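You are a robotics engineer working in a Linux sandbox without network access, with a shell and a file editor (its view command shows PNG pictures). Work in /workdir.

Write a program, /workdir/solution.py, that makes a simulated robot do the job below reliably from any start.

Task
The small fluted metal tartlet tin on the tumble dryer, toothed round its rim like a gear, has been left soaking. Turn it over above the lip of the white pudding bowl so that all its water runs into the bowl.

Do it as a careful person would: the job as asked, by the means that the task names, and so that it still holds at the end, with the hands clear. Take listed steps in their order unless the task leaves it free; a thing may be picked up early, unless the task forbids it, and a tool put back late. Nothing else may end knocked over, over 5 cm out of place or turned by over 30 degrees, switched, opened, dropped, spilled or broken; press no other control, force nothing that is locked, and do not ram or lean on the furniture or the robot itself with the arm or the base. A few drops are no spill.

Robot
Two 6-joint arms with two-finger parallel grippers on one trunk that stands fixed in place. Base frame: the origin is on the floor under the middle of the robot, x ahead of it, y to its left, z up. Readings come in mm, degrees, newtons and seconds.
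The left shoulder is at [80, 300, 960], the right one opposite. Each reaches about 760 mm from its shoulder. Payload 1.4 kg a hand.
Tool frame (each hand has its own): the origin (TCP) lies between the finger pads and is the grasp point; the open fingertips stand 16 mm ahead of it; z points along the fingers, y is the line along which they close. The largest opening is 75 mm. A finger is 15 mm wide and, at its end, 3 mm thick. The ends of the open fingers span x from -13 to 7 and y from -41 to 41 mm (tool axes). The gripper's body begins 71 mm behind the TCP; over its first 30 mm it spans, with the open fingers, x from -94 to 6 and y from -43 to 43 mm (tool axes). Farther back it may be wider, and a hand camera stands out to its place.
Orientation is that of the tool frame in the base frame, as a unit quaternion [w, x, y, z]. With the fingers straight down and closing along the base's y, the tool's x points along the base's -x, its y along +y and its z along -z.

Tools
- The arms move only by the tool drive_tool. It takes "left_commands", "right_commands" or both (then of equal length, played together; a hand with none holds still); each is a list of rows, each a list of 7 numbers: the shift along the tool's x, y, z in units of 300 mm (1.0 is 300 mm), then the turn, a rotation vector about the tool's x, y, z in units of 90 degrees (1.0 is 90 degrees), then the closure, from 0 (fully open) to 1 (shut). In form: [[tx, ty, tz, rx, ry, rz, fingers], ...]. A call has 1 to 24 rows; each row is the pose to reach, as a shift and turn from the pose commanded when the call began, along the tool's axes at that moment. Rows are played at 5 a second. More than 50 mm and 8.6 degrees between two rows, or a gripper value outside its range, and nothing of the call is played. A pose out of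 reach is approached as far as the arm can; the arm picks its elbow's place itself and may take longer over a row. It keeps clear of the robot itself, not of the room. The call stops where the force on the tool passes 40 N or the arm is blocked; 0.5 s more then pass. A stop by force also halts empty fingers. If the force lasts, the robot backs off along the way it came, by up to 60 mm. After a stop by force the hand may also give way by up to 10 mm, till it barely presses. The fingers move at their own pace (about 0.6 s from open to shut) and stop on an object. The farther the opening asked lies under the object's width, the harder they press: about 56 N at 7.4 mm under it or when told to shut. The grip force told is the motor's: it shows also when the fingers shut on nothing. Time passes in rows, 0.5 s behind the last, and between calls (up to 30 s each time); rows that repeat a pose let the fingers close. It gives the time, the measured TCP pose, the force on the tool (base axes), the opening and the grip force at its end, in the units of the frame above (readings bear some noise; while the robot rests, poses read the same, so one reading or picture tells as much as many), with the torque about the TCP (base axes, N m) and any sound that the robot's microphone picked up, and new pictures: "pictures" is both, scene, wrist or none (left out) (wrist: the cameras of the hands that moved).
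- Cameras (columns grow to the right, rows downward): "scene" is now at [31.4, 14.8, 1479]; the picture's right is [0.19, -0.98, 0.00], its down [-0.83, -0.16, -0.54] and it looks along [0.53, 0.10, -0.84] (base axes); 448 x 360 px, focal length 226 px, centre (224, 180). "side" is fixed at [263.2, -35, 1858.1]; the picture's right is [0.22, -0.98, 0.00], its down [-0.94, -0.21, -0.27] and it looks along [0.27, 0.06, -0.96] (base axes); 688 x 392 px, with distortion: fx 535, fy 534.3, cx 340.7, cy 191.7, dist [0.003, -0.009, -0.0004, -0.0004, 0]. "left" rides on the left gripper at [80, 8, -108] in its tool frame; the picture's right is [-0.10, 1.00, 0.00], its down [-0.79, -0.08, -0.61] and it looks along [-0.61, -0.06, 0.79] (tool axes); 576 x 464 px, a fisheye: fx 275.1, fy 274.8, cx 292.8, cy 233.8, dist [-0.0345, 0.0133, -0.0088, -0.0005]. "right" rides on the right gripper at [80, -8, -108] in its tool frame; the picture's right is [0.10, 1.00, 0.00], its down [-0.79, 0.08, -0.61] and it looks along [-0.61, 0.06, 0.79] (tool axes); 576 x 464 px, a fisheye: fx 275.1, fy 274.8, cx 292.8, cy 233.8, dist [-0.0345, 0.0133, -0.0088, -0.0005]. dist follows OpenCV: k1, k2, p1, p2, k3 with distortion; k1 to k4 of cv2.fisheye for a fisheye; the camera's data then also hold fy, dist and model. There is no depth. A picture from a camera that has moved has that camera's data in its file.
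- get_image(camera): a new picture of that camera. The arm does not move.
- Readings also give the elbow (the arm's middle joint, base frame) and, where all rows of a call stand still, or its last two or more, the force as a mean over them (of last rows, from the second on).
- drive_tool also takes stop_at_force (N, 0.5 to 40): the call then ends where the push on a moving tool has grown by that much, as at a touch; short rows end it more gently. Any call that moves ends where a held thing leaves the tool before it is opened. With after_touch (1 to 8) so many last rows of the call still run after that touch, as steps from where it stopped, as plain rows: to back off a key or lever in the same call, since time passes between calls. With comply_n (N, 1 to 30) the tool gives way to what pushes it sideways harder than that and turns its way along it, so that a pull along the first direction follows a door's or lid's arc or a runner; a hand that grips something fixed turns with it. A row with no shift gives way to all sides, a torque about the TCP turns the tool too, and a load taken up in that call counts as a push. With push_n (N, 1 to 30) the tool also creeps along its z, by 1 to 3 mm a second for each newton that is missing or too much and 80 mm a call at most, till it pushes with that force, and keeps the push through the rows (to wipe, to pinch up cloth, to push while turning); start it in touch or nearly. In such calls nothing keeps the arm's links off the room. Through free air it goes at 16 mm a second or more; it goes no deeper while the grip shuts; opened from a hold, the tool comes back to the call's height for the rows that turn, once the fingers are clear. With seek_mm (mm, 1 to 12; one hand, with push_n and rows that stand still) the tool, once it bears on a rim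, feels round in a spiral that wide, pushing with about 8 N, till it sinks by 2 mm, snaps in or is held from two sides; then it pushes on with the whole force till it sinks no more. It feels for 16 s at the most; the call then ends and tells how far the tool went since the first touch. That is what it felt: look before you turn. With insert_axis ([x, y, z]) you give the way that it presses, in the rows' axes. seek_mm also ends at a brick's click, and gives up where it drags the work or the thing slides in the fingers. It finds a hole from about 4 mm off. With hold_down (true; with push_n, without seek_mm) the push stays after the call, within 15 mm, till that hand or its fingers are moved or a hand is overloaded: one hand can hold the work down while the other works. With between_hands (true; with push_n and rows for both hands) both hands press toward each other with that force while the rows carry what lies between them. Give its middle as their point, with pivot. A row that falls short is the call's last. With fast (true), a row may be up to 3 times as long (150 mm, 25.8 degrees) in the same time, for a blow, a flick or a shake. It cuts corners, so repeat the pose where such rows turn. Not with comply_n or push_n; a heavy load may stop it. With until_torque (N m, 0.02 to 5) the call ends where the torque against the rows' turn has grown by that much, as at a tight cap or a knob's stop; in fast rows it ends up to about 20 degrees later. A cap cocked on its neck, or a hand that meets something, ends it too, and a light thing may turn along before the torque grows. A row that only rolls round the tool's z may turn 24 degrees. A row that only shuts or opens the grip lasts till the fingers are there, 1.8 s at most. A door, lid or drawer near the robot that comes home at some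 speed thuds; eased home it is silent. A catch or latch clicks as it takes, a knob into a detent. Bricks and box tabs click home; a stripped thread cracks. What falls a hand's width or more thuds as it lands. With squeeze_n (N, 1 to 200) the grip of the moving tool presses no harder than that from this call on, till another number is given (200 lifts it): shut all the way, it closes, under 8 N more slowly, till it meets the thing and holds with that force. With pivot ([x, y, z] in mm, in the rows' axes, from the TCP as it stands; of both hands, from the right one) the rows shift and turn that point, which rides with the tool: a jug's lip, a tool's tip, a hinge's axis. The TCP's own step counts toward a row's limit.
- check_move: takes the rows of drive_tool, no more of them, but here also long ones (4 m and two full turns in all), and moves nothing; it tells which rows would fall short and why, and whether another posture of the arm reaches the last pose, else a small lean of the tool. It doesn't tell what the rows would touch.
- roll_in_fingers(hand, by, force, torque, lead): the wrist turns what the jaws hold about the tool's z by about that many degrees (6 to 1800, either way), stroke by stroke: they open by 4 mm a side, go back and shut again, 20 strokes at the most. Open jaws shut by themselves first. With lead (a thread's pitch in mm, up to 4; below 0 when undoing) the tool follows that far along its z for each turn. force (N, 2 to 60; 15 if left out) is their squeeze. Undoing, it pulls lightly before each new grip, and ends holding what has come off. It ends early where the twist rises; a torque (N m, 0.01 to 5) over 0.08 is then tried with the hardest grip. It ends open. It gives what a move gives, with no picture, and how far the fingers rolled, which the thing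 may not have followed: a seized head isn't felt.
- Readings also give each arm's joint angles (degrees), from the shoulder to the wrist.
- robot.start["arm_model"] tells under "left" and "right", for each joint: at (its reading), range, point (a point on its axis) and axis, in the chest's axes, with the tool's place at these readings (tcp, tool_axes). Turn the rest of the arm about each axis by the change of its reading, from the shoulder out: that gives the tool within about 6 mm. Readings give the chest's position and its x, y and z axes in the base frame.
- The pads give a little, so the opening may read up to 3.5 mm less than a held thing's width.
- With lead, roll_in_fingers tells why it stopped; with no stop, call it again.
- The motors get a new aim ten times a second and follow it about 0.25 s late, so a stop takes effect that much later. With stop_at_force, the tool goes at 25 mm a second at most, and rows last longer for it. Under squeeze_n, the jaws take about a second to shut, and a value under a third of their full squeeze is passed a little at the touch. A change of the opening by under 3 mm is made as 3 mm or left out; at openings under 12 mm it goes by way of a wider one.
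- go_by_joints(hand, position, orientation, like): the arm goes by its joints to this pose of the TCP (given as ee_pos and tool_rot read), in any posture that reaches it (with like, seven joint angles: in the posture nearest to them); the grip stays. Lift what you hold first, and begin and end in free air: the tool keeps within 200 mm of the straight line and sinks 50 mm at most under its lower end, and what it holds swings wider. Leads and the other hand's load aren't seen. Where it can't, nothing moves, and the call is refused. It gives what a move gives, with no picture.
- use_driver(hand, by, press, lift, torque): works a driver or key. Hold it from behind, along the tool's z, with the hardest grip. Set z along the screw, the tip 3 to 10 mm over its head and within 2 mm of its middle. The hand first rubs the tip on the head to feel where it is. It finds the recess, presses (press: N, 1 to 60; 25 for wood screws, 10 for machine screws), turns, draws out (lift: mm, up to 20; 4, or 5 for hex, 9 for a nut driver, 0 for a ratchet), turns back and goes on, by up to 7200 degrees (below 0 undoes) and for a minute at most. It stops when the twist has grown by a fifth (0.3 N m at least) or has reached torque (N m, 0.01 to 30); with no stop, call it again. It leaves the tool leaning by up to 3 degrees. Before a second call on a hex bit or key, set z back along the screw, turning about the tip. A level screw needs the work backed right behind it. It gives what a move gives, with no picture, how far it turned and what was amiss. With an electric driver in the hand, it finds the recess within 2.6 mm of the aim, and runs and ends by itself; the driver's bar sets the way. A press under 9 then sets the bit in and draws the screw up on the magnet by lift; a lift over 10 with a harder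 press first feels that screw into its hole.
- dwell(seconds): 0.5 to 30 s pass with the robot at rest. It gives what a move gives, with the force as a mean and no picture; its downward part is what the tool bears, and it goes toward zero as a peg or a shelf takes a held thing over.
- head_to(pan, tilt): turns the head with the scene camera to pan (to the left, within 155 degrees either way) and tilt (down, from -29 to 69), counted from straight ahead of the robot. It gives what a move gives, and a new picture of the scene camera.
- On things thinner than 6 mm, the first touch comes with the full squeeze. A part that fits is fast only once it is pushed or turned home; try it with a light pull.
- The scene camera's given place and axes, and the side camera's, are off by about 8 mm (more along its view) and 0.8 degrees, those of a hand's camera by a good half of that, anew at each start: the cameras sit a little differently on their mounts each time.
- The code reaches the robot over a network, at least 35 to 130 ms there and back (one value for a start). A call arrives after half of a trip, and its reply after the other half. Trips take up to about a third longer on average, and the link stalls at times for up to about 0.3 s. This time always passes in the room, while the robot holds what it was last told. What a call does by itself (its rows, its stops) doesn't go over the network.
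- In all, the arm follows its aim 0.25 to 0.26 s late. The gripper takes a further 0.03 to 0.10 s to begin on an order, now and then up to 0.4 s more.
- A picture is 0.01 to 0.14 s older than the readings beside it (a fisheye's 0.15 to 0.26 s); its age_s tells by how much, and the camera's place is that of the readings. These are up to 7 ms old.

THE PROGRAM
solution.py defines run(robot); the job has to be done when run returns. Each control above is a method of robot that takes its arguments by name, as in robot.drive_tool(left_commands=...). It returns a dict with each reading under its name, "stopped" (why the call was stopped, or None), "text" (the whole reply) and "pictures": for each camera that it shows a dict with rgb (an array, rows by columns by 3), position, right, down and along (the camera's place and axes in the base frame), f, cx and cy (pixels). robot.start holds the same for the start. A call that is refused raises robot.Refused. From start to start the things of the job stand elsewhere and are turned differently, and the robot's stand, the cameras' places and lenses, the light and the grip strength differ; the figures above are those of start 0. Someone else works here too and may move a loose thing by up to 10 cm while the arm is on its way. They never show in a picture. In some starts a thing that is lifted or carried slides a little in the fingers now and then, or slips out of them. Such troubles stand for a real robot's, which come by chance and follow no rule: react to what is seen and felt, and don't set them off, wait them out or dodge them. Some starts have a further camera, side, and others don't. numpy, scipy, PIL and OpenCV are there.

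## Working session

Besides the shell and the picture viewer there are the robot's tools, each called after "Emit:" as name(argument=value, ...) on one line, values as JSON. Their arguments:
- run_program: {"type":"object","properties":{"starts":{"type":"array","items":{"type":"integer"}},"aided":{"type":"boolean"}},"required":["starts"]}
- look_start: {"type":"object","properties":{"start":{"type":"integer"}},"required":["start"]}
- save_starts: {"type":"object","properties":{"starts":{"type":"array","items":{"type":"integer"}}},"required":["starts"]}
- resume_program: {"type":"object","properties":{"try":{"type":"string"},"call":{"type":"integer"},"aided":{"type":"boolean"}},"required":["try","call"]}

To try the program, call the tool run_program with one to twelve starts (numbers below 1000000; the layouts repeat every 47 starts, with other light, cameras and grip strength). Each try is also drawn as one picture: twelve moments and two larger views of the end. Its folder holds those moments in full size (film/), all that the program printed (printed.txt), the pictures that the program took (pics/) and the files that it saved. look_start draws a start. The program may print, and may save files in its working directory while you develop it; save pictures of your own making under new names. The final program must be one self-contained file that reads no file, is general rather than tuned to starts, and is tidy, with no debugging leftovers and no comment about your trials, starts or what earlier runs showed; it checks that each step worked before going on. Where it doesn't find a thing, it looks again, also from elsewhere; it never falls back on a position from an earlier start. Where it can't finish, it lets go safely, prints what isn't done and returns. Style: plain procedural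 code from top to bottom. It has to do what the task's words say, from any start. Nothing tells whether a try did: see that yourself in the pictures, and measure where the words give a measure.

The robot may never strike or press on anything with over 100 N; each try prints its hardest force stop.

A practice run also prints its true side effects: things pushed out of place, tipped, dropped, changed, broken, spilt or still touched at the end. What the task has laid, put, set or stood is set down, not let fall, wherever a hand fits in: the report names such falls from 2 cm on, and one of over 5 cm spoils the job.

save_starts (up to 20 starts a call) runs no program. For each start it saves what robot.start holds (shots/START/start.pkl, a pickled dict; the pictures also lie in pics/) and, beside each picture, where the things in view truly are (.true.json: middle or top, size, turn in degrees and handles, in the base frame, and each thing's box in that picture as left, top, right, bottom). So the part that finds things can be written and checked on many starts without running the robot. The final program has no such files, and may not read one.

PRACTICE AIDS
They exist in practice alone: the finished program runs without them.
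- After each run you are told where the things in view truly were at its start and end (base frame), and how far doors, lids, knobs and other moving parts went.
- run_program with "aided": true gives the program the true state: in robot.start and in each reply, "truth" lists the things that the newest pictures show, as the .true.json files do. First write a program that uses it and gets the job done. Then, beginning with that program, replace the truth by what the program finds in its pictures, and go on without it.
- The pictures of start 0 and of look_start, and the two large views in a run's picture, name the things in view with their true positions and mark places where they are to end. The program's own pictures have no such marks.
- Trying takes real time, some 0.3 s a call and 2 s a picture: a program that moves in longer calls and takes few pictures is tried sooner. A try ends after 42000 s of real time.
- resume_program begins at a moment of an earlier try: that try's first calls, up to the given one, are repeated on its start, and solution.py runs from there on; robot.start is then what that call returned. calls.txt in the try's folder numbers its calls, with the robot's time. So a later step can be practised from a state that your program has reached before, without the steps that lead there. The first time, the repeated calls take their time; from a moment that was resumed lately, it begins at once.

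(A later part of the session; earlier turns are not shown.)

```bash
cd /workdir; cat p1_geom.py p2_see.py p2b_scene.py p2c_wrist.py
```

```text
"""Empty the tartlet tin into the pudding bowl and stand it back on the dryer.

Lengths are in mm and angles in degrees. A pose is a pair (position, rotation matrix).
"""
import cv2
import numpy as np
from scipy.optimize import least_squares
from scipy.spatial import cKDTree
from scipy.spatial.transform import Rotation

SIDE = {"left": 1, "right": -1}
UP = np.array([0.0, 0.0, 1.0])
TOP = 850.0
TIN_RADIUS, TIN_FOOT, TIN_HEIGHT = 32.5, 20.5, 24.3
BOWL_RADIUS, BOWL_HEIGHT = 73.0, 59.0
CLUTTER_HEIGHT = 60.0
RIM_LEVEL = TOP + TIN_HEIGHT
LIP_LEVEL = TOP + BOWL_HEIGHT


# ---------------------------------------------------------------- geometry

def turn(vector):
    """Rotation matrix of a rotation vector given in degrees."""
    return Rotation.from_rotvec(np.radians(vector)).as_matrix()


def turn_between(start, end):
    """Rotation vector (degrees, base axes) that leads from one orientation to another."""
    return np.degrees(Rotation.from_matrix(end @ start.T).as_rotvec())


def heading(yaw):
    return np.array([np.cos(np.radians(yaw)), np.sin(np.radians(yaw)), 0.0])


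def hand_axes(yaw, pitch, roll=0.0):
    """Tool axes with the fingers `pitch` below the level; at no roll the camera hangs underneath."""
    return turn([0, 0, yaw]) @ turn([0, pitch + 90, 0]) @ turn([0, 0, roll])


def ring(radius, height=0.0, count=48):
    angles = np.arange(count) * 2 * np.pi / count
    return np.stack([radius * np.cos(angles), radius * np.sin(angles), np.full(count, height)], 1)


def grid(xs, ys, zs):
    return np.stack(np.meshgrid(xs, ys, zs, indexing="ij"), -1).reshape(-1, 3).astype(float)


# ---------------------------------------------------------------- pictures

def project(camera, points):
    """Pixels at which points appear."""
    axes = np.array([camera["right"], camera["down"], camera["along"]], float)
    seen = (np.asarray(points, float) - camera["position"]) @ axes.T
    if camera.get("model") == "fisheye":
        radius = np.hypot(seen[..., 0], seen[..., 1]) + 1e-9
        angle = np.arctan2(radius, seen[..., 2])
        scale = angle * np.polyval([*camera["dist"][::-1], 1], angle ** 2) / radius
    else:
        scale = 1 / np.maximum(seen[..., 2], 1e-3)
    return np.stack([camera["cx"] + camera["f"] * seen[..., 0] * scale,
                     camera["cy"] + camera.get("fy", camera["f"]) * seen[..., 1] * scale], -1)


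def sample(image, pixels):
    """Image values at a two-dimensional array of pixels."""
    pixels = pixels.astype(np.float32)
    return np.concatenate([cv2.remap(image, part[..., 0], part[..., 1], cv2.INTER_LINEAR, borderMode=cv2.BORDER_REPLICATE)
                           for part in np.array_split(pixels, len(pixels) // 30000 + 1)])


def log_colours(camera, blur):
    return cv2.GaussianBlur(np.log(camera["rgb"].astype(np.float32) + 25), (0, 0), blur)


def outline_scores(camera, outlines, blur, floor, hidden=None):
    """How well each closed outline (an array of outlines by points by 3) follows edges in the picture, 0 to 1."""
    light = log_colours(camera, blur).mean(2)
    slope = np.dstack([cv2.Sobel(light, cv2.CV_32F, 1, 0), cv2.Sobel(light, cv2.CV_32F, 0, 1)]) / 8
    pixels = project(camera, outlines)
    tangent = np.roll(pixels, -1, 1) - np.roll(pixels, 1, 1)
    length = np.linalg.norm(tangent, axis=2) + 1e-9
    found = sample(slope, pixels)
    across = (found[..., 0] * tangent[..., 1] - found[..., 1] * tangent[..., 0]) / length
    match = across ** 2 / ((found ** 2).sum(2) + floor ** 2)
    inside = ((pixels > 2) & (pixels < np.array(light.shape[::-1]) - 3)).all(2)
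    if hidden is not None:
        inside &= sample(hidden, pixels) < 0.5
    return (match * length * inside).sum(1) / np.maximum((length * inside).sum(1), 0.75 * length.sum(1))


# ---------------------------------------------------------------- survey with the head camera

CELL = 4.0
MAP_X = np.arange(260.0, 1060.0, CELL)
MAP_Y = np.arange(-520.0, 420.0, CELL)


def plan_view(camera, level):
    """Lightness and colourfulness of the picture, laid out on a level plane."""
    cells = grid(MAP_X, MAP_Y, [level]).reshape(len(MAP_X), len(MAP_Y), 3)
    colours = sample(log_colours(camera, 0.5), project(camera, cells))
    light = colours.mean(2)
    tint = colours - light[..., None]
    usual = np.median(tint[light > np.percentile(light, 70)], 0)
    return light, np.linalg.norm(tint - usual, axis=2)


def band_mean(image, inner, outer):
    """Mean of a map over a ring round each cell."""
    steps = np.arange(-round(outer / CELL), round(outer / CELL) + 1) * CELL
    radius = np.hypot(*np.meshgrid(steps, steps))
    kernel = ((radius >= inner) & (radius <= outer)).astype(np.float32)
    return cv2.filter2D(image.astype(np.float32), -1, kernel / kernel.sum(), borderType=cv2.BORDER_REPLICATE)


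def spot_bowl(camera):
    """Middle of the bowl's lip: a ring of the right size that is white inside. None if there is none."""
    light, colour = plan_view(camera, LIP_LEVEL)
    white = band_mean((light > np.percentile(light, 75) - 0.25) & (colour < 0.15), 0, BOWL_RADIUS - 10) > 0.85
    places = grid(MAP_X, MAP_Y, [LIP_LEVEL])[white.ravel()]
    if not len(places):
        return None
    scores = outline_scores(camera, places[:, None] + ring(BOWL_RADIUS), 0.7, 0.012)
    return places[scores.argmax()] if scores.max() > 0.7 else None


def first_drop(light, start, way, drop):
    """First row from `start` on, going one way, beyond which most of a map gets darker by `drop`."""
    for row in range(start, len(light) - 3 if way > 0 else 2, way):
        if np.median(light[row] - light[row + 3 * way]) > drop:
            return row + 2 * way
    return len(light) - 1 if way > 0 else 0


def survey(camera):
    """Where the tin, the bowl, the top's edges and other things are. None if the tin or the bowl doesn't show."""
    bowl = spot_bowl(camera)
    if bowl is None:
        return None
    light, colour = plan_view(camera, TOP)
    row, column = np.searchsorted(MAP_X, bowl[0]), np.searchsorted(MAP_Y, bowl[1])
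    front = first_drop(light[:, max(column - 25, 0):column + 75], row, -1, 0.13)
    left = first_drop(light[front:front + 130].T, column, 1, 0.25)
    right = first_drop(light[front:front + 130].T, column, -1, 0.13)
    on_top = np.zeros(light.shape, bool)
    on_top[front + 2:front + 150, right + 2:left - 1] = True
    rim_light, rim_colour = plan_view(camera, RIM_LEVEL - 4)
    dark = (rim_light < np.median(light[on_top]) - 0.4) & (rim_colour < 0.25) & on_top
    likeness = band_mean(dark, 0, TIN_RADIUS - 4) - 1.5 * band_mean(dark, TIN_RADIUS + 3, TIN_RADIUS + 18)
    if likeness.max() < 0.55:
        return None
    on_top[front:front + 150, left - 1:left + 12] = True
    other = cv2.morphologyEx(((colour > 0.3) & on_top).astype(np.uint8), cv2.MORPH_OPEN, np.ones((3, 3), np.uint8))
    return {"tin": grid(MAP_X, MAP_Y, [RIM_LEVEL])[likeness.argmax()], "bowl": bowl,
            "clutter": grid(MAP_X, MAP_Y, [TOP])[other.ravel() > 0],
            "corner": np.array([MAP_X[front], MAP_Y[left], TOP]), "debug": (likeness, on_top, other>0, MAP_X[front]+600, MAP_Y[right])}


# ---------------------------------------------------------------- measuring with a hand camera

TIN_SHAPE = np.concatenate([ring(TIN_RADIUS), ring(TIN_FOOT, -TIN_HEIGHT)])
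LIP_SHAPE = ring(BOWL_RADIUS)
FINGER_EDGE = np.array([[-28, 37.5, -17], [-20, 37.5, -3.8], [-13, 37.5, 5], [-5.5, 37.5, 13], [5.5, 37.5, 13.6],
                        [6.5, 40, 11.4], [6.5, 42.5, -4], [6.5, 44.4, -14], [6.5, 52, -32], [6.5, 58, -47]])


def moved_camera(camera, position, axes):
    """The camera's data in the frame in which its present frame has this pose."""
    moved = dict(camera, position=position + axes @ camera["position"])
    moved.update({name: axes @ camera[name] for name in ("right", "down", "along")})
    return moved


def trace(camera, corners, spacing):
    """Points along a line of corners, evenly spaced in the picture, and their outward normals there."""
    pixels = project(camera, corners)
    run = np.r_[0, np.cumsum(np.linalg.norm(np.diff(pixels, axis=0), axis=1))]
    steps = np.arange(spacing / 2, run[-1], spacing)
    points = np.stack([np.interp(steps, run, corners[:, k]) for k in range(3)], 1)
    tangents = np.gradient(project(camera, points), axis=0)
    normals = tangents[:, ::-1] * [1, -1] / (np.linalg.norm(tangents, axis=1, keepdims=True) + 1e-9)
    return points, normals * np.sign(np.sum((project(camera, points) - pixels.mean(0)) * normals))


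def silhouette(camera, shape, centre, axes, spacing=3.0):
    points = shape @ axes.T + centre
    hull = cv2.convexHull(project(camera, points).astype(np.float32), returnPoints=False).ravel()
    return trace(camera, points[np.r_[hull, hull[0]]], spacing)


def fit_outline(camera, outline, centre, axes, freedom, reaches, floor, hidden=None, dark=False):
    """Shift and turn a body till its outline lies on edges. Gives its pose and the share of the outline that does."""
    light = log_colours(camera, 0.7).mean(2)
    change = np.zeros(6)
    for reach in (*reaches, 3):
        place, pose = centre + change[:3], turn(change[3:]) @ axes
        points, normals = outline(place, pose)
        pixels = project(camera, points)
        shown = ((pixels > 2) & (pixels < np.array(light.shape[::-1]) - 3)).all(1)
        if hidden is not None:
            shown &= sample(hidden, pixels[None])[0] < 0.5
        if shown.mean() < 0.35:
            return centre, axes, 0.0
        body, pixels, normals = (points[shown] - place) @ pose, pixels[shown], normals[shown]
        steps = np.arange(-reach - 1, reach + 1.01, 0.25)
        profiles = sample(light, pixels[:, None] + steps[:, None] * normals[:, None])
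        rises, steps = profiles[:, 8:] - profiles[:, :-8], steps[4:-4]
        rises = rises if dark else np.maximum(rises, -0.7 * rises)
        best = (rises * (1 - 0.3 * (steps / reach) ** 2)).argmax(1)
        strength = rises[np.arange(len(best)), best]
        weights = np.sqrt(np.clip(strength / (3 * floor), 0, 1)) * (strength > floor)
        edges = pixels + steps[best][:, None] * normals

        def costs(trial):
            placed = body @ (turn(trial[3:]) @ axes).T + centre + trial[:3]
            miss = ((project(camera, placed) - edges) * normals).sum(1) / max(0.8, reach / 5)
            return np.r_[weights * np.sign(miss) * np.sqrt(np.log1p(miss ** 2)), trial / freedom]

        share = np.mean((abs(steps[best]) < 1.8) & (weights > 0))
        stride = np.array([2, 2, 2, 0.3, 0.3, 0.3]) * reach
        change = least_squares(costs, change, bounds=(change - stride, change + stride),
                               x_scale=np.minimum(freedom, stride), max_nfev=12).x
    return place, pose, share


def fit_mount(camera):
    """Pose at which the open fingers appear to a hand camera (given in the tool frame), or None."""
    def outline(centre, axes):
        sides = [trace(camera, (FINGER_EDGE * [1, side, 1]) @ axes.T + centre, 3.0) for side in (1, -1)]
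        return [np.concatenate(part) for part in zip(*sides)]

    centre, axes, share = fit_outline(camera, outline, np.zeros(3), np.eye(3), np.array([8, 8, 8, 0.35, 0.35, 0.35]),
                                      (26, 16, 8, 4, 3), 0.15, dark=True)
    return (centre, axes) if share > 0.85 else None


def cover(camera, shapes):
    """Mask of the picture's parts that these convex bodies hide."""
    mask = np.zeros(camera["rgb"].shape[:2], np.uint8)
    for shape in shapes:
        cv2.fillConvexPoly(mask, cv2.convexHull(project(camera, shape).round().astype(np.int32)), 1)
    return cv2.dilate(mask, np.ones((9, 9), np.uint8)).astype(np.float32)


def finger_shapes(gap):
    finger = np.r_[[[-60, 37.5, -60], [6.5, 37.5, -60], [6.5, 61, -60]], FINGER_EDGE] - [0, (75 - gap) / 2, 0]
    return [finger * [1, side, 1] for side in (1, -1)]


def locate(camera, shape, centre, axes, span, hidden, floor):
    """Find a round thing within `span` of a guess. Gives its pose and the share of its outline that matches."""
    sight = centre - camera["position"]
    distance = np.linalg.norm(sight)
    along = sight / distance
    across = np.cross(along, UP) / np.linalg.norm(along[:2])
    fine = np.arange(-span, span + 0.1, distance / 110)
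    shifts = grid(np.arange(-span, span + 0.1, distance ** 2 / 130 / shape[:, 0].max()), fine, fine)
    shifts = shifts @ np.array([along, across, np.cross(along, across)])
    shifts = shifts[(abs(shifts[:, 2]) < 28) & (np.linalg.norm(shifts, axis=1) <= span)]
    points = silhouette(camera, shape, centre, axes)[0] - centre
    points = points[np.linspace(0, len(points), 40, endpoint=False).astype(int)]
    sights = sight + shifts
    swings = np.arctan2(sights[:, 1], sights[:, 0]) - np.arctan2(sight[1], sight[0])
    turns = axes @ Rotation.from_rotvec(swings[:, None] * UP).as_matrix() @ axes.T
    scores = outline_scores(camera, (centre + shifts)[:, None] + points @ turns.transpose(0, 2, 1), 1.8, floor / 6, hidden)
    fits = []
    for _ in range(4):
        best = shifts[scores.argmax()]
        scores[np.linalg.norm(shifts - best, axis=1) < 10] = 0
        fits.append(fit_outline(camera, lambda place, pose: silhouette(camera, shape, place, pose), centre + best, axes,
                                np.array([20, 20, 20, 5, 5, 0.05]), (7, 6, 5, 4, 3), floor, hidden))
    return max(fits, key=lambda fit: fit[2])
```

```bash
cd /workdir; cat p3_plan.py p4_move.py
```

```text
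# ---------------------------------------------------------------- planning

JOINT_LOW = np.array([-118.0, -88.0, -88.0, -88.0, -88.0, -118.0])
JOINT_HIGH = np.array([118.0, 118.0, 161.0, 88.0, 88.0, 118.0])
UPPER_ARM, FOREARM = 264.0, 252.2
PITCH_COSTS = {45: 0, 40: 6, 35: 25, 16: 40}
BACK_OFF = 42.0


def reach_left(arm, position, axes):
    """Millimetres of stretch and degrees of joint travel that the arm has to spare at a pose."""
    axes = axes @ arm["lean"].T
    wrist = position - arm["offset"] - axes @ [44.0, 0.0, 166.3] - arm["shoulder"]
    yaw = np.degrees(np.arctan2(wrist[1], wrist[0]))
    pitch, swing, roll = Rotation.from_matrix(hand_axes(yaw, 0).T @ axes).as_euler("YXZ", degrees=True)
    out = np.hypot(wrist[0], wrist[1]) - 20 - 74 * np.cos(np.radians(pitch))
    up = wrist[2] + 74 * np.sin(np.radians(pitch))
    stretch = np.hypot(out, up)
    side = np.clip(stretch, 60, UPPER_ARM + FOREARM - 0.01)
    bend = 180 - np.degrees(np.arccos((UPPER_ARM ** 2 + FOREARM ** 2 - side ** 2) / (2 * UPPER_ARM * FOREARM)))
    rise = np.degrees(np.arctan2(up, out) + np.arccos((UPPER_ARM ** 2 + side ** 2 - FOREARM ** 2) / (2 * UPPER_ARM * side)))
    joints = np.array([yaw, 90 - rise, bend, pitch + rise - bend - 13.75, swing, roll])
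    return UPPER_ARM + FOREARM - stretch, np.minimum(joints - JOINT_LOW, JOINT_HIGH - joints).min()


def reachable(arm, poses, spare):
    return all(np.all(np.array(reach_left(arm, *pose)) > [spare, 3]) for pose in poses)


def bearing(arm, place):
    """Direction from the arm's shoulder to a place."""
    way = place - arm["offset"] - arm["shoulder"]
    return np.degrees(np.arctan2(way[1], way[0]))


def hand_points(gap):
    """Points over the fingers, the gripper's body and the camera, in the tool frame."""
    inner = gap / 2
    parts = [grid([-5, 7], [inner, inner + 4], [0, 14]), grid([-26, -10, 7], [inner, inner + 9], [-14]),
             grid([-38, -15, 7], [inner, inner + 16], [-34]), grid([-62, -40, -16, 7], [0, 25, inner + 24], [-55, -72]),
             grid([-94, -70, -44, -20, 6], [0, 22, 43], [-72, -101]), grid([-80, -44, -8], [0, 36], [-130, -160, -190]),
             grid([30, 55, 77, 97], [0, 20], [-108, -128])]
    return np.concatenate([part * [1, side, 1] for part in parts for side in (1, -1)])


def held_points(hold):
    """Points over the shut hand and the tin in it, in the tool frame."""
    return np.r_[hand_points(58), TIN_SHAPE[::3] @ hold[1].T + hold[0]]


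def headroom(world, points, pose, berth):
    """How far the points, riding with the tool, stay above the top and what stands within `berth` of them."""
    points = points @ pose[1].T + pose[0]
    levels = np.where(points[:, 0] > world["corner"][0] - berth - 15, TOP, TOP - 200)
    if len(world["clutter"]):
        levels[cKDTree(world["clutter"][:, :2]).query(points[:, :2])[0] < berth] = TOP + CLUTTER_HEIGHT
    levels[np.hypot(*(points - world["bowl"]).T[:2]) < BOWL_RADIUS + berth] = world["bowl"][2]
    return (points[:, 2] - levels).min()


def grip_pose(tin, yaw, pitch, back=0.0, up=0.0):
    """Pose that grips a tin with its rim's middle at `tin`, or one that stands back and up from it."""
    return tin - (7 + back) * heading(yaw) + (up - 2 * (pitch < 30)) * UP, hand_axes(yaw, pitch)


def view_heights(pitch):
    """Heights over the grip from which the hand camera has the tin in view, the first one clear of all things."""
    return (95, 42, 0) if pitch > 30 else (135, 85)


def grips(world, arm, tin, pitch, spare=2):
    """Directions in which the arm can come at a tin there, each with its cost, the best first."""
    found = []
    points = hand_points(75)
    for swing in range(-60, 61, 5):
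        yaw = bearing(arm, tin) + swing
        way = [grip_pose(tin, yaw, pitch, back) for back in (0, BACK_OFF / 2, BACK_OFF)]
        if reachable(arm, way + [grip_pose(tin, yaw, pitch, BACK_OFF, view_heights(pitch)[0])], spare):
            berth = next((b for b in (30, 20, 12) if all(headroom(world, points, pose, b) > 4 for pose in way)), None)
            if berth:
                found.append((PITCH_COSTS[pitch] + abs(swing) * 0.4 + (30 - berth) * 1.5, yaw))
    return sorted(found)


def planned_hold(pitch):
    """Pose of the tin in the tool frame after a grip as planned."""
    position, axes = grip_pose(np.zeros(3), 0, pitch)
    return -axes.T @ position, axes.T


def tilt_of(hold, axes):
    return np.degrees(np.arccos(np.clip((axes @ hold[1])[2, 2], -1, 1)))


def poses_over_bowl(world, hold, lip, aim, steps):
    """Poses at these (yaw, pitch, roll, least height) with the tin's lip over `aim` and everything above the bowl."""
    points, height = held_points(hold), 0.0
    for yaw, pitch, roll, least in steps:
        axes = hand_axes(yaw, pitch, roll)
        position = aim - axes @ lip
        height = max(height, least, position[2] + 22 - headroom(world, points, (position, axes), 22))
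        yield np.array([position[0], position[1], height]), axes


def plan_tipping(world, arm, hold, allowance):
    """Lip, aim and steps that tip the tin sideways and a little forwards, so that the water passes the fingertip.

    For a far bowl the aim falls short of its middle and the slant gets less, both within `allowance`.
    """
    centre, up = hold[0], hold[1][:, 2]
    ahead = np.cross([0, 1, 0], up) / np.hypot(up[0], up[2])
    tilts = np.radians(np.arange(0, 86, 2.5))[:, None]
    yaw = bearing(arm, world["bowl"])
    for cost in range(0, allowance + 1, 5):
        slant = np.radians(np.interp(cost, [20, 65], [32, 14]))
        aim = world["bowl"] - np.interp(cost, [0, 20, 65, 80], [0, 20, 35, 45]) * heading(yaw)
        for side in (SIDE[arm["hand"]], -SIDE[arm["hand"]]):
            spout = np.cos(slant) * side * np.cross(up, ahead) + np.sin(slant) * ahead
            lip = centre + (TIN_RADIUS + 4) * spout
            x, y, z = (np.cos(tilts) * up - np.sin(tilts) * spout).T
            steps = np.c_[np.full(len(x), yaw), np.degrees(np.arcsin(-z)), np.degrees(np.arctan2(y, -x)), np.zeros(len(x))]
            if reachable(arm, poses_over_bowl(world, hold, lip, aim, steps[::3]), 2):
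                return lip, aim, steps
    return None


def plan_pour(world, arm, hold):
    """Poses that tip the water out and then turn the tin over as far as the wrist allows. None if the bowl is too far."""
    tipping = plan_tipping(world, arm, hold, 80)
    if tipping is None:
        return None
    lip, aim, steps = tipping
    poses = list(poses_over_bowl(world, hold, lip, aim, steps))
    last = np.r_[steps[-1, :3], poses[-1][0][2]]
    endings = [np.array([last[0] + swing, pitch, roll * np.sign(last[2]), last[3] + rise])
               for swing in (0, -20, 20, -40, 40) for pitch in range(-35, 16, 5) for roll in (114, 124) for rise in (0, 80, 120)]
    endings.sort(key=lambda end: abs(end[0] - last[0]) / 5 + end[3] / 15 - min(tilt_of(hold, hand_axes(*end[:3])), 132))
    for ending in endings:
        way = np.linspace(last, ending, 21)[1:]
        if reachable(arm, poses_over_bowl(world, hold, lip, aim, way[-1:]), 2) and reachable(arm, poses_over_bowl(world, hold, lip, aim, way), 2):
            return poses + list(poses_over_bowl(world, hold, lip, aim, way))
    return poses


def plan_move(world, arms, serves):
    """The arm, yaw and pitch to take the tin with, and where to stand it for a second grip if no first one serves."""
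    useful = [(arm, pitch) for arm in arms for pitch in PITCH_COSTS if serves(arm, pitch)]
    firsts = sorted(((cost, yaw, arm, pitch) for arm in arms for pitch in PITCH_COSTS
                     for cost, yaw in grips(world, arm, world["tin"], pitch)[:1]), key=lambda grip: grip[0])
    for _, yaw, arm, pitch in firsts:
        if any(arm is other and pitch == other_pitch for other, other_pitch in useful):
            return arm, yaw, pitch, None
    for _, yaw, arm, pitch in firsts:
        choices = []
        for place in world["corner"] + grid([55, 110], np.arange(-460, -79, 30), [TIN_HEIGHT]):
            if headroom(world, TIN_SHAPE, (place, np.eye(3)), 35) < -1:
                continue
            seconds = [grip[0] for other, other_pitch in useful for grip in grips(world, other, place, other_pitch, 10)[:1]]
            for cost, _ in grips(world, arm, place, pitch, 10)[:1] if seconds else []:
                choices.append((cost + min(seconds) + np.linalg.norm(place - world["tin"]) / 40, place))
        if choices:
            return arm, yaw, pitch, min(choices, key=lambda choice: choice[0])[1]
    return None


# ---------------------------------------------------------------- moving an arm

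SQUEEZE = 20


def read_pose(reply, hand):
    w, x, y, z = reply[hand + "_tool_rot"]
    return np.array(reply[hand + "_ee_pos"], float), Rotation.from_quat([x, y, z, w]).as_matrix()


def new_arm(robot, hand):
    """What is known of one arm. `offset` and `lean` lead from its readings to where its hand truly is."""
    position, axes = read_pose(robot.start, hand)
    return {"robot": robot, "hand": hand, "shoulder": np.array([60.0, 300.0 * SIDE[hand], 960.0]), "reply": robot.start,
            "command": (position, axes), "closure": 0.0, "hold": None, "offset": np.zeros(3), "lean": np.eye(3),
            "camera": moved_camera(robot.start["pictures"][hand], -axes.T @ position, axes.T)}


def measured(arm):
    position, axes = read_pose(arm["reply"], arm["hand"])
    return position + arm["offset"], axes @ arm["lean"]


def commanded(arm):
    return arm["command"][0] + arm["offset"], arm["command"][1] @ arm["lean"]


def finger_gap(arm):
    return arm["reply"][arm["hand"] + "_finger_gap"]


def gripping(arm):
    return arm["closure"] == 1 and 48 < finger_gap(arm) < 70


def drive(arm, poses, **options):
    """Play up to 24 poses, each drawn in to the arm's reach. Raises RuntimeError on a stop or when the tin is lost."""
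    start, start_axes = arm["command"]
    rows = []
    for position, axes in poses:
        for _ in range(3):
            position = position - max(0, 0.5 - reach_left(arm, position, axes)[0]) * heading(bearing(arm, position))
        command = position - arm["offset"], axes @ arm["lean"].T
        rows.append([*start_axes.T @ (command[0] - start) / 300, *start_axes.T @ turn_between(start_axes, command[1]) / 90, arm["closure"]])
    try:
        arm["reply"] = arm["robot"].drive_tool(**{arm["hand"] + "_commands": np.array(rows).tolist()}, **options)
    except arm["robot"].Refused as refusal:
        raise RuntimeError(f"a move was refused: {refusal}")
    arm["command"] = read_pose(arm["reply"], arm["hand"]) if arm["reply"]["stopped"] else command
    if arm["hold"] is not None and not gripping(arm):
        arm["hold"] = None
        raise RuntimeError("the tin slipped out of the fingers")
    if arm["reply"]["stopped"]:
        raise RuntimeError(f"a move was stopped: {arm['reply']['stopped']}")


def glide(arm, position, axes, pace):
    """Command a straight move that starts and ends softly, at a mean of `pace` mm a row."""
    start, start_axes = commanded(arm)
    spin = turn_between(start_axes, axes)
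    rows = int(max(1, np.ceil(np.linalg.norm(position - start) / pace), np.ceil(np.linalg.norm(spin) / min(5, pace / 4))))
    calls = -(-rows // 24)
    for call in range(calls):
        eased = (1 - np.cos(np.linspace(0, np.pi, -(-rows // calls) + 1)[1:])) / 2
        drive(arm, [(start + share * (position - start), turn(share * spin) @ start_axes) for share in (call + eased) / calls])


def led(arm, position, axes):
    """The command for a pose that keeps the present lead over the soft, sticking joints, within bounds."""
    (now, now_axes), (aim, aim_axes) = measured(arm), commanded(arm)
    spin = turn_between(now_axes, aim_axes)
    return position + np.clip(aim - now, -22, 22), turn(spin * min(1, 9 / (np.linalg.norm(spin) + 1e-9))) @ axes


def trim(arm, position, axes, tolerance, pace=8):
    """Bring the measured pose to a nearby pose. Gives the distance that is left."""
    for _ in range(5):
        now, now_axes = measured(arm)
        if abs(position - now).max() < tolerance and np.linalg.norm(turn_between(now_axes, axes)) < tolerance * 0.7:
            break
        glide(arm, *led(arm, position, axes), pace)
    return np.linalg.norm(position - measured(arm)[0])


def travel(arm, position, axes, pace, tolerance=4):
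    glide(arm, position, axes, pace)
    trim(arm, position, axes, tolerance)


def work_fingers(arm, closure):
    arm["closure"] = closure
    drive(arm, [commanded(arm)] * (8 if closure else 4), squeeze_n=SQUEEZE)


def park(arm):
    """Lift the empty hand clear and take it to the side, out of the head camera's way."""
    position, axes = measured(arm)
    if position[2] < 1000:
        glide(arm, np.array([position[0], position[1], 1020.0]) - 25 * heading(bearing(arm, position)), axes, 20)
    glide(arm, np.array([400.0, 400.0 * SIDE[arm["hand"]], 1060.0]), hand_axes(10 * SIDE[arm["hand"]], 45), 30)


def hand_picture(arm):
    """A new picture of the hand camera, with the camera's pose in the tool frame."""
    return dict(arm["camera"], rgb=arm["robot"].get_image(camera=arm["hand"])["pictures"][arm["hand"]]["rgb"])


def correct_mount(arm):
    """Correct the hand camera's place by where the open fingers appear. True if they did."""
    seen = fit_mount(hand_picture(arm))
    if seen:
        arm["camera"] = moved_camera(arm["camera"], -seen[1].T @ seen[0], seen[1].T)
    return seen is not None


def sight(arm, shape, centre, axes, span, floor):
    """Pose of the tin or the bowl's lip near a guess, by the hand camera. None if it isn't there."""
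    picture = hand_picture(arm)
    in_front = finger_shapes(finger_gap(arm))
    if shape is LIP_SHAPE:
        in_front.append(TIN_SHAPE @ arm["hold"][1].T + arm["hold"][0])
    centre, axes, share = locate(moved_camera(picture, *measured(arm)), shape, centre, axes, span, cover(picture, in_front), floor)
    return (centre, axes) if share > 0.75 else None


def align(arm, seen, tin, level_too):
    """Correct the arm's readings so that the tin, as its camera saw it, lies at `tin` and stands level."""
    position, axes = measured(arm)
    upright = turn(np.degrees(np.cross(seen[1][:, 2], UP))) if level_too else np.eye(3)
    arm["lean"] = arm["lean"] @ axes.T @ upright @ axes
    arm["offset"] = arm["offset"] + tin - position - upright @ (seen[0] - position)
```

```bash
cd /workdir; cat p5_job.py dev.py tl.py
```

```text
# ---------------------------------------------------------------- the steps of the job

def look_round(robot):
    """Survey the top, turning the head to other views if the things don't show."""
    for pan, tilt in ((-3, 48), (-15, 55), (10, 42)):
        world = survey(robot.head_to(pan=pan, tilt=tilt)["pictures"]["scene"])
        if world:
            return world
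    return None


def facing(axes):
    """Yaw and pitch of the fingers."""
    return np.degrees(np.arctan2(axes[1, 2], axes[0, 2])), np.degrees(np.arcsin(-axes[2, 2]))


def find_tin(arm, world, yaw):
    """Look at the tin from above and correct the arm's readings by it. False if the plan has to be made again."""
    view = grip_pose(world["tin"], yaw, 40, 55, 100)
    travel(arm, *view, 25)
    seen = sight(arm, TIN_SHAPE, world["tin"], np.eye(3), 70, 0.06)
    if seen and np.hypot(*(seen[0] - world["tin"])[:2]) < 18:
        align(arm, seen, world["tin"], True)
        return True
    before = measured(arm)
    reply = arm["reply"]
    park(arm)
    again = look_round(arm["robot"])
    if seen and again and np.linalg.norm(again["tin"] - world["tin"]) < 9:
        arm["reply"], reply = reply, arm["reply"]
        align(arm, seen, world["tin"], True)
        arm["reply"] = reply
    return False


def update_hold(arm):
    """Measure how the tin lies in the fingers."""
    position, axes = measured(arm)
    seen = sight(arm, TIN_SHAPE, position + axes @ arm["hold"][0], axes @ arm["hold"][1], 20, 0.06)
    if seen:
        arm["hold"] = axes.T @ (seen[0] - position), axes.T @ seen[1]
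    return seen is not None


def pick_up(arm, world, yaw, pitch):
    """Come down in front of the tin, slide the fingers round its rim, grip it and lift it."""
    tin = world["tin"]
    stops = [(BACK_OFF, up) for up in view_heights(pitch)[1:]] + [(0, 0)] * (pitch > 30)
    travel(arm, *grip_pose(tin, yaw, pitch, BACK_OFF, view_heights(pitch)[0]), 20, 6)
    for back, up in stops:
        trim(arm, *grip_pose(tin, yaw, pitch, back, up), 2)
        seen = sight(arm, TIN_SHAPE, tin, np.eye(3), 25, 0.06)
        if seen and np.linalg.norm(seen[0] - tin) < 16:
            align(arm, seen, tin, up > 0 and pitch > 30)
        elif seen or up > 0:
            raise RuntimeError("the tin isn't where it was seen")
    if pitch < 30:
        trim(arm, *grip_pose(tin, yaw, pitch, BACK_OFF), 2)
    if trim(arm, *grip_pose(tin, yaw, pitch), 2) > 7:
        raise RuntimeError("the fingers didn't get round the tin")
    work_fingers(arm, 1.0)
    if not gripping(arm):
        raise RuntimeError("the fingers shut beside the tin")
    position, axes = measured(arm)
    arm["hold"] = axes.T @ (tin - position), axes.T
    trim(arm, position + 40 * UP, axes, 4, 5)
    update_hold(arm)


def level_pose(arm, place, yaw):
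    """Pose that holds the tin level with its rim's middle at a place."""
    x, y, z = arm["hold"][1][:, 2]
    axes = hand_axes(yaw, np.degrees(np.arcsin(-z)), np.degrees(np.arctan2(y, -x)))
    return place - axes @ arm["hold"][0], axes


def carry(arm, world, position, axes):
    """Take the level tin to a pose: up till all things are cleared, across, and down."""
    start, start_axes = measured(arm)
    start_axes = turn([0, 0, facing(start_axes)[0] - facing(axes)[0]]) @ axes
    spin, points = turn_between(start_axes, axes), held_points(arm["hold"])
    way = [(np.r_[(start + share * (position - start))[:2], 0], turn(share * spin) @ start_axes) for share in np.linspace(0, 1, 25)]
    height = max(position[2], *(30 - headroom(world, points, pose, 30) for pose in way))
    if height > start[2] + 10:
        trim(arm, np.r_[start[:2], height], start_axes, 5, 10)
    travel(arm, np.r_[position[:2], height], axes, 12, 3)
    trim(arm, position, axes, 3)


def set_down(arm, world, place, yaw):
    """Lower the tin till the top takes it, let go and lift the hand."""
    position, axes = level_pose(arm, place, yaw)
    carry(arm, world, position + 40 * UP, axes)
    trim(arm, position + 14 * UP, axes, 3)
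    heights = [measured(arm)[0][2]]
    while len(heights) < 3 or heights[-3] - heights[-1] > 2.5:
        if len(heights) > 14:
            raise RuntimeError("the tin met no top")
        aim, aim_axes = commanded(arm)
        drive(arm, [(aim - 3 * UP, aim_axes)])
        heights.append(measured(arm)[0][2])
    aim, aim_axes = commanded(arm)
    drive(arm, [(aim + 6 * UP, aim_axes)])
    let_go(arm)


def let_go(arm):
    arm["hold"] = None
    work_fingers(arm, 0.0)
    position, axes = measured(arm)
    glide(arm, *led(arm, position + 70 * UP - 25 * heading(facing(axes)[0]), axes), 10)


def find_bowl(arm, world):
    """Carry the tin to where the hand camera has the bowl in view, and measure the bowl's lip."""
    for _ in range(3):
        yaw = bearing(arm, world["bowl"])
        axes = level_pose(arm, world["bowl"], yaw)[1]
        slope = np.radians(min(28, facing(axes)[1] + 2))
        carry(arm, world, world["bowl"] + 270 * (np.tan(slope) * UP - heading(yaw)) - axes @ arm["camera"]["position"], axes)
        update_hold(arm)
        seen = sight(arm, LIP_SHAPE, world["bowl"], np.eye(3), 60, 0.025)
        if seen:
            world["bowl"] = seen[0]
            return
        bowl = spot_bowl(arm["robot"].get_image(camera="scene")["pictures"]["scene"])
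        if bowl is not None:
            world["bowl"] = bowl
    raise RuntimeError("the bowl isn't where it was seen")


def pour(arm, world):
    """Tip the tin slowly over the bowl, turn it over, let it drain and turn it back."""
    poses = plan_pour(world, arm, arm["hold"])
    if poses is None:
        raise RuntimeError("the bowl is out of reach with this grip")
    carry(arm, world, *poses[0])
    for first in range(1, len(poses), 6):
        drive(arm, [led(arm, *pose) for pose in poses[first:first + 6]])
    trim(arm, *poses[-1], 5)
    arm["robot"].dwell(seconds=2)
    world["emptied"] = tilt_of(arm["hold"], measured(arm)[1]) > 80
    back = poses[::-1][1::2] + poses[:1]
    for first in range(0, len(back), 10):
        drive(arm, [(position + 10 * UP, axes) for position, axes in back[first:first + 10]])


def run(robot):
    arms = [new_arm(robot, hand) for hand in SIDE]
    for arm in arms:
        park(arm)
        correct_mount(arm)
    emptied = False
    for _ in range(8):
        world = look_round(robot)
        if world is None:
            break
        for allowance in (25, 50, 75):
            plan = plan_move(world, arms, lambda arm, pitch: plan_tipping(world, arm, planned_hold(pitch), allowance))
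            if plan:
                break
        else:
            break
        arm, yaw, pitch, relay = plan
        note("plan", arm["hand"], yaw, pitch, relay)
        try:
            if not find_tin(arm, world, yaw):
                continue
            pick_up(arm, world, yaw, pitch)
            if relay is None:
                find_bowl(arm, world)
                pour(arm, world)
                emptied = world["emptied"]
                set_down(arm, world, world["tin"], yaw)
            else:
                set_down(arm, world, relay, grips(world, arm, relay, pitch)[0][1])
        except RuntimeError as trouble:
            print("Trouble:", trouble)
            let_go(arm)
        park(arm)
        if emptied:
            return
    print("Not done")


# ---- development wrapper
import pickle as _pk, sys as _sys, time as _time, traceback as _tb
np.set_printoptions(precision=1, suppress=True, linewidth=200)
_LOG = []; _NOW = [0.0]; _TXT = open("notes.txt", "w")
def note(*a):
    print("%.0f" % _NOW[0], *[np.round(x, 2) if isinstance(x, (float, np.floating)) else x for x in a], file=_TXT, flush=True)
class _Spy:
    def __init__(s, r): s.r = r; s.start = r.start; s.Refused = r.Refused; _LOG.append(("start", [], {}, r.start))
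    def __getattr__(s, n):
        f = getattr(s.r, n)
        def g(**k):
            st = [fr.name for fr in _tb.extract_stack()[:-1] if fr.name in _NAMES]
            out = f(**k); _NOW[0] = out.get("time", _NOW[0]); _LOG.append((n, st, k, out))
            for l in out["text"].split("\n"):
                if any(w in l.lower() for w in ("sound", "short", "heard", "microph")): note("TEXT", l[:200])
            if out.get("stopped"): note("STOPPED", st, out["stopped"])
            return out
        return g
_NAMES = [k for k, v in list(globals().items()) if callable(v) and getattr(v, "__module__", "") == __name__ and k not in ("run", "note")]
_locate, _run, _survey, _align = locate, run, survey, align
def locate(camera, shape, centre, axes, span, hidden, floor):
    out = _locate(camera, shape, centre, axes, span, hidden, floor)
    st = [fr.name for fr in _tb.extract_stack()[:-1] if fr.name in _NAMES]
    _LOG.append(("locate", st, dict(camera=camera, lip=shape is LIP_SHAPE, centre=centre, axes=axes, span=span, hidden=hidden > 0, floor=floor), out))
    note("see", "/".join(st[:-1]), "lip" if shape is LIP_SHAPE else "tin", "d", out[0] - centre, "turn", turn_between(axes, out[1]), out[2])
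    return out
def survey(camera):
    w = _survey(camera)
    note("survey", w and (w["tin"][:2], w["bowl"][:2], w["corner"][:2], len(w["clutter"])))
    return w
def run(robot):
    try:
        _run(_Spy(robot))
    finally:
        note("end"); _pk.dump(_LOG, open("log.pkl", "wb"))
import pickle,sys,glob,numpy as np
from lib0 import thing,q2R
np.set_printoptions(precision=0,suppress=True,linewidth=200)
d=glob.glob('runs/'+sys.argv[1]+'*')[0]; L=pickle.load(open(d+'/log.pkl','rb'))
t0,t1=(float(x) for x in sys.argv[2:4]) if len(sys.argv)>3 else (0,1e9)
for n,st,k,r in L:
    if n in('locate','start') or 'left_ee_pos' not in r or not t0<=r['time']<=t1: continue
    h='right' if 'right_commands' in k else 'left' if 'left_commands' in k else None
    if not h: continue
    T=thing(r,'tartlet tin')
    print('%.0f'%r['time'],h[0],'/'.join(s for s in st if s not in('drive','glide')),len(k[h+'_commands']),np.array(r[h+'_ee_pos']),'F',np.array(r[h+'_force']),'g',r[h+'_finger_gap'],*(('tin',np.array(T['centre']),T['tilt'],T['yaw']) if T else ()))
```

```bash
cd /workdir; python tl.py 009_start42 0 75 | cut -c1-170; cat runs/009_start42/notes.txt | head -40 | cut -c1-200
```

```text
2 l park 7 [ 371.  302. 1015.] F [5. 0. 0.] g 75.0 tin [739. 178. 863.] 0 97.0
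5 l park 10 [ 401.  400. 1061.] F [3. 0. 3.] g 75.0 tin [739. 178. 863.] 0 97.0
7 r park 7 [ 376. -300. 1013.] F [-1.  1. -2.] g 75.0 tin [739. 178. 863.] 0 97.0
10 r park 10 [ 400. -400. 1059.] F [ 1. -1.  1.] g 75.0 tin [739. 178. 863.] 0 97.0
16 l find_tin/travel 15 [664. 181. 978.] F [-13.   3.  -4.] g 75.0 tin [739. 178. 863.] 0 97.0
17 l find_tin/travel/trim 1 [664. 180. 977.] F [0. 0. 2.] g 75.0 tin [739. 178. 863.] 0 97.0
19 l find_tin/park 3 [ 641.  185. 1014.] F [10. -2.  3.] g 75.0 tin [739. 178. 863.] 0 97.0
22 l find_tin/park 11 [ 405.  400. 1063.] F [3. 0. 1.] g 75.0 tin [739. 178. 863.] 0 97.0
29 l find_tin/travel 15 [681. 184. 980.] F [-12.   3.  -3.] g 75.0 tin [739. 178. 863.] 0 97.0
31 l pick_up/travel 1 [692. 180. 958.] F [-0. -0. -1.] g 75.0 tin [739. 178. 863.] 0 97.0
32 l pick_up/travel/trim 2 [695. 179. 973.] F [ 1.  1. -1.] g 75.0 tin [739. 178. 863.] 0 97.0
34 l pick_up/trim 7 [694. 176. 931.] F [ 3. -1.  2.] g 75.0 tin [739. 178. 863.] 0 97.0
35 l pick_up/trim 2 [694. 177. 928.] F [-0.  0.  1.] g 75.0 tin [739. 178. 863.] 0 97.0
36 l pick_up/trim 2 [692. 178. 914.] F [-9.  2.  0.] g 75.0 tin [739. 178. 863.] 0 97.0
36 l pick_up/trim 1 [693. 178. 915.] F [ 1. -2. -0.] g 75.0 tin [739. 178. 863.] 0 97.0
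37 l pick_up/trim 1 [694. 178. 918.] F [-7.  2. -1.] g 75.0 tin [739. 178. 863.] 0 97.0
39 l pick_up/trim 5 [694. 184. 890.] F [2. 0. 2.] g 75.0 tin [739. 178. 863.] 0 97.0
40 l pick_up/trim 2 [690. 184. 880.] F [-0. -0.  2.] g 75.0 tin [739. 178. 863.] 0 97.0
42 l pick_up/trim 6 [729. 180. 875.] F [-10.   2.   1.] g 75.0 tin [739. 178. 863.] 0 97.0
43 l pick_up/trim 1 [731. 179. 878.] F [-8.  2. -3.] g 75.0 tin [739. 178. 863.] 0 97.0
47 l pick_up/work_fingers 8 [730. 179. 877.] F [-10.   2.   0.] g 56.9 tin [744. 178. 863.] 0 107.0
49 l pick_up/trim 8 [729. 180. 913.] F [-8.  1. -1.] g 56.9 tin [742. 178. 898.] 0 107.0
50 l pick_up/trim 1 [728. 180. 910.] F [-6.  1. -0.] g 56.9 tin [742. 178. 895.] 1 107.0
51 l pick_up/trim 2 [731. 178. 923.] F [0. 1. 1.] g 56.9 tin [745. 177. 908.] 0 107.0
52 l pick_up/trim 2 [731. 180. 913.] F [ 1. -1.  0.] g 56.9 tin [744. 178. 898.] 0 107.0
53 l pick_up/trim 1 [729. 179. 912.] F [11. -3. -0.] g 56.9 tin [742. 178. 896.] 1 107.0
57 l set_down/carry/travel 20 [595. 145. 913.] F [-1.  1.  1.] g 17.8 tin [633. 143. 863.] 0 145.0
59 l let_go/work_fingers 4 [596. 146. 913.] F [-1.  1. -0.] g 75.0 tin [633. 143. 863.] 0 145.0
61 l let_go 8 [571. 153. 973.] F [ 1. -0. -2.] g 75.0 tin [633. 143. 863.] 0 145.0
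62 l park 3 [ 548.  160. 1016.] F [ 2. -0. -2.] g 75.0 tin [633. 143. 863.] 0 145.0
65 l park 10 [ 415.  408. 1060.] F [-4. -2. -4.] g 75.0 tin [633. 143. 863.] 0 145.0
71 l find_tin/travel 13 [577. 166. 981.] F [-3.  2. -1.] g 75.0 tin [633. 143. 863.] 0 145.0
72 l find_tin/travel/trim 1 [579. 161. 978.] F [-0.  1.  1.] g 75.0 tin [633. 143. 863.] 0 145.0
73 l pick_up/travel 1 [591. 153. 976.] F [-8.  3. -3.] g 75.0 tin [633. 143. 863.] 0 145.0
11 survey (array([724., 168.]), array([ 716., -276.]), array([392., 208.]), 183)
11 plan left -11.24 40 [502.  108.  874.3]
17 see find_tin tin d [20.3 11.   3.1] turn [ 5.6 -0.8  0. ] 0.93
23 survey (array([724., 168.]), array([ 716., -276.]), array([392., 208.]), 182)
24 survey (array([724., 168.]), array([ 716., -276.]), array([392., 208.]), 183)
24 plan left -10.84 35 [502.  108.  874.3]
29 see find_tin tin d [-1.1  0.5 -0.7] turn [0.3 0.  0. ] 0.92
37 see pick_up tin d [-3.8  5.6  3.9] turn [-1.5  1.  -0. ] 0.94
40 see pick_up tin d [-1.3  1.  -2.7] turn [ 0.5 -0.1 -0. ] 0.95
43 see pick_up tin d [ 0.7  0.6 -0.1] turn [-0.5 -1.5 -0. ] 0.97
53 see pick_up/update_hold tin d [ 4.9 -1.2  0.3] turn [-0.2 -1.5 -0. ] 0.89
57 STOPPED ['set_down', 'carry', 'travel', 'glide', 'drive'] stopped in row 12 (left hand): the held thing left the tool; the commanded pose is now the measured one
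66 survey (array([624., 136.]), array([ 716., -276.]), array([392., 204.]), 182)
66 plan left -14.98 45 [502.  104.  874.3]
72 see find_tin tin d [ 0.3 -7.6 -0.3] turn [ 0.7 -0.5  0. ] 0.78
79 see pick_up tin d [-2.3  3.2  0.8] turn [ 0.1 -0.   0. ] 0.89
83 see pick_up tin d [-3.2  3.3  0.5] turn [-1.   0.8 -0. ] 0.99
87 see pick_up tin d [ 2.2 -0.8 -1.2] turn [-0.9  0.1  0. ] 0.94
94 see pick_up/update_hold tin d [ 6.3 -2.1  0.4] turn [-1. -0. -0.] 1.0
98 STOPPED ['set_down', 'carry', 'travel', 'glide', 'drive'] stopped in row 12 (left hand): the held thing left the tool; the commanded pose is now the measured one
107 survey (array([504., 132.]), array([ 716., -276.]), array([392., 204.]), 183)
107 plan right 44.22 35 None
113 see find_tin tin d [-1.4 20.6 18. ] turn [ 4.9 -1.8 -0. ] 0.73
119 survey (array([504., 132.]), array([ 716., -276.]), array([392., 204.]), 182)
120 survey (array([504., 132.]), array([ 716., -276.]), array([392., 204.]), 183)
120 plan right 44.22 35 None
126 see find_tin tin d [-2.6 20.5 19.3] turn [ 3.3 -1.2  0. ] 0.83
132 survey (array([504., 132.]), array([ 716., -276.]), array([392., 204.]), 182)
133 survey (array([504., 132.]), array([ 716., -276.]), array([392., 204.]), 182)
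133 plan right 45.52 40 None
139 see find_tin tin d [ 0.7  0.6 -0.1] turn [ 0.9 -0.3 -0. ] 0.86
144 see pick_up tin d [ 0.8 -3.7  1.8] turn [-0.1 -0.4 -0. ] 0.8
146 see pick_up tin d [-0.7 -0.3 -0.5] turn [ 0.6  2.2 -0. ] 0.92
148 see pick_up tin d [-0.4 -0.1  1.3] turn [-0.2  1.7  0. ] 0.96
159 see pick_up/update_hold tin d [2.5 3.5 1.5] turn [0.4 1.9 0. ] 0.96
163 TEXT heard: thud
163 STOPPED ['find_bowl', 'carry', 'trim', 'glide', 'drive'] stopped in row 10 (right hand): the held thing left the tool; the commanded pose is now the measured one
172 survey (array([472., 108.]), array([ 716., -276.]), array([392., 204.]), 182)
172 plan right 45.81 40 None
177 see find_tin tin d [-1.5  5.6 -2. ] turn [0.  0.9 0. ] 0.87
```

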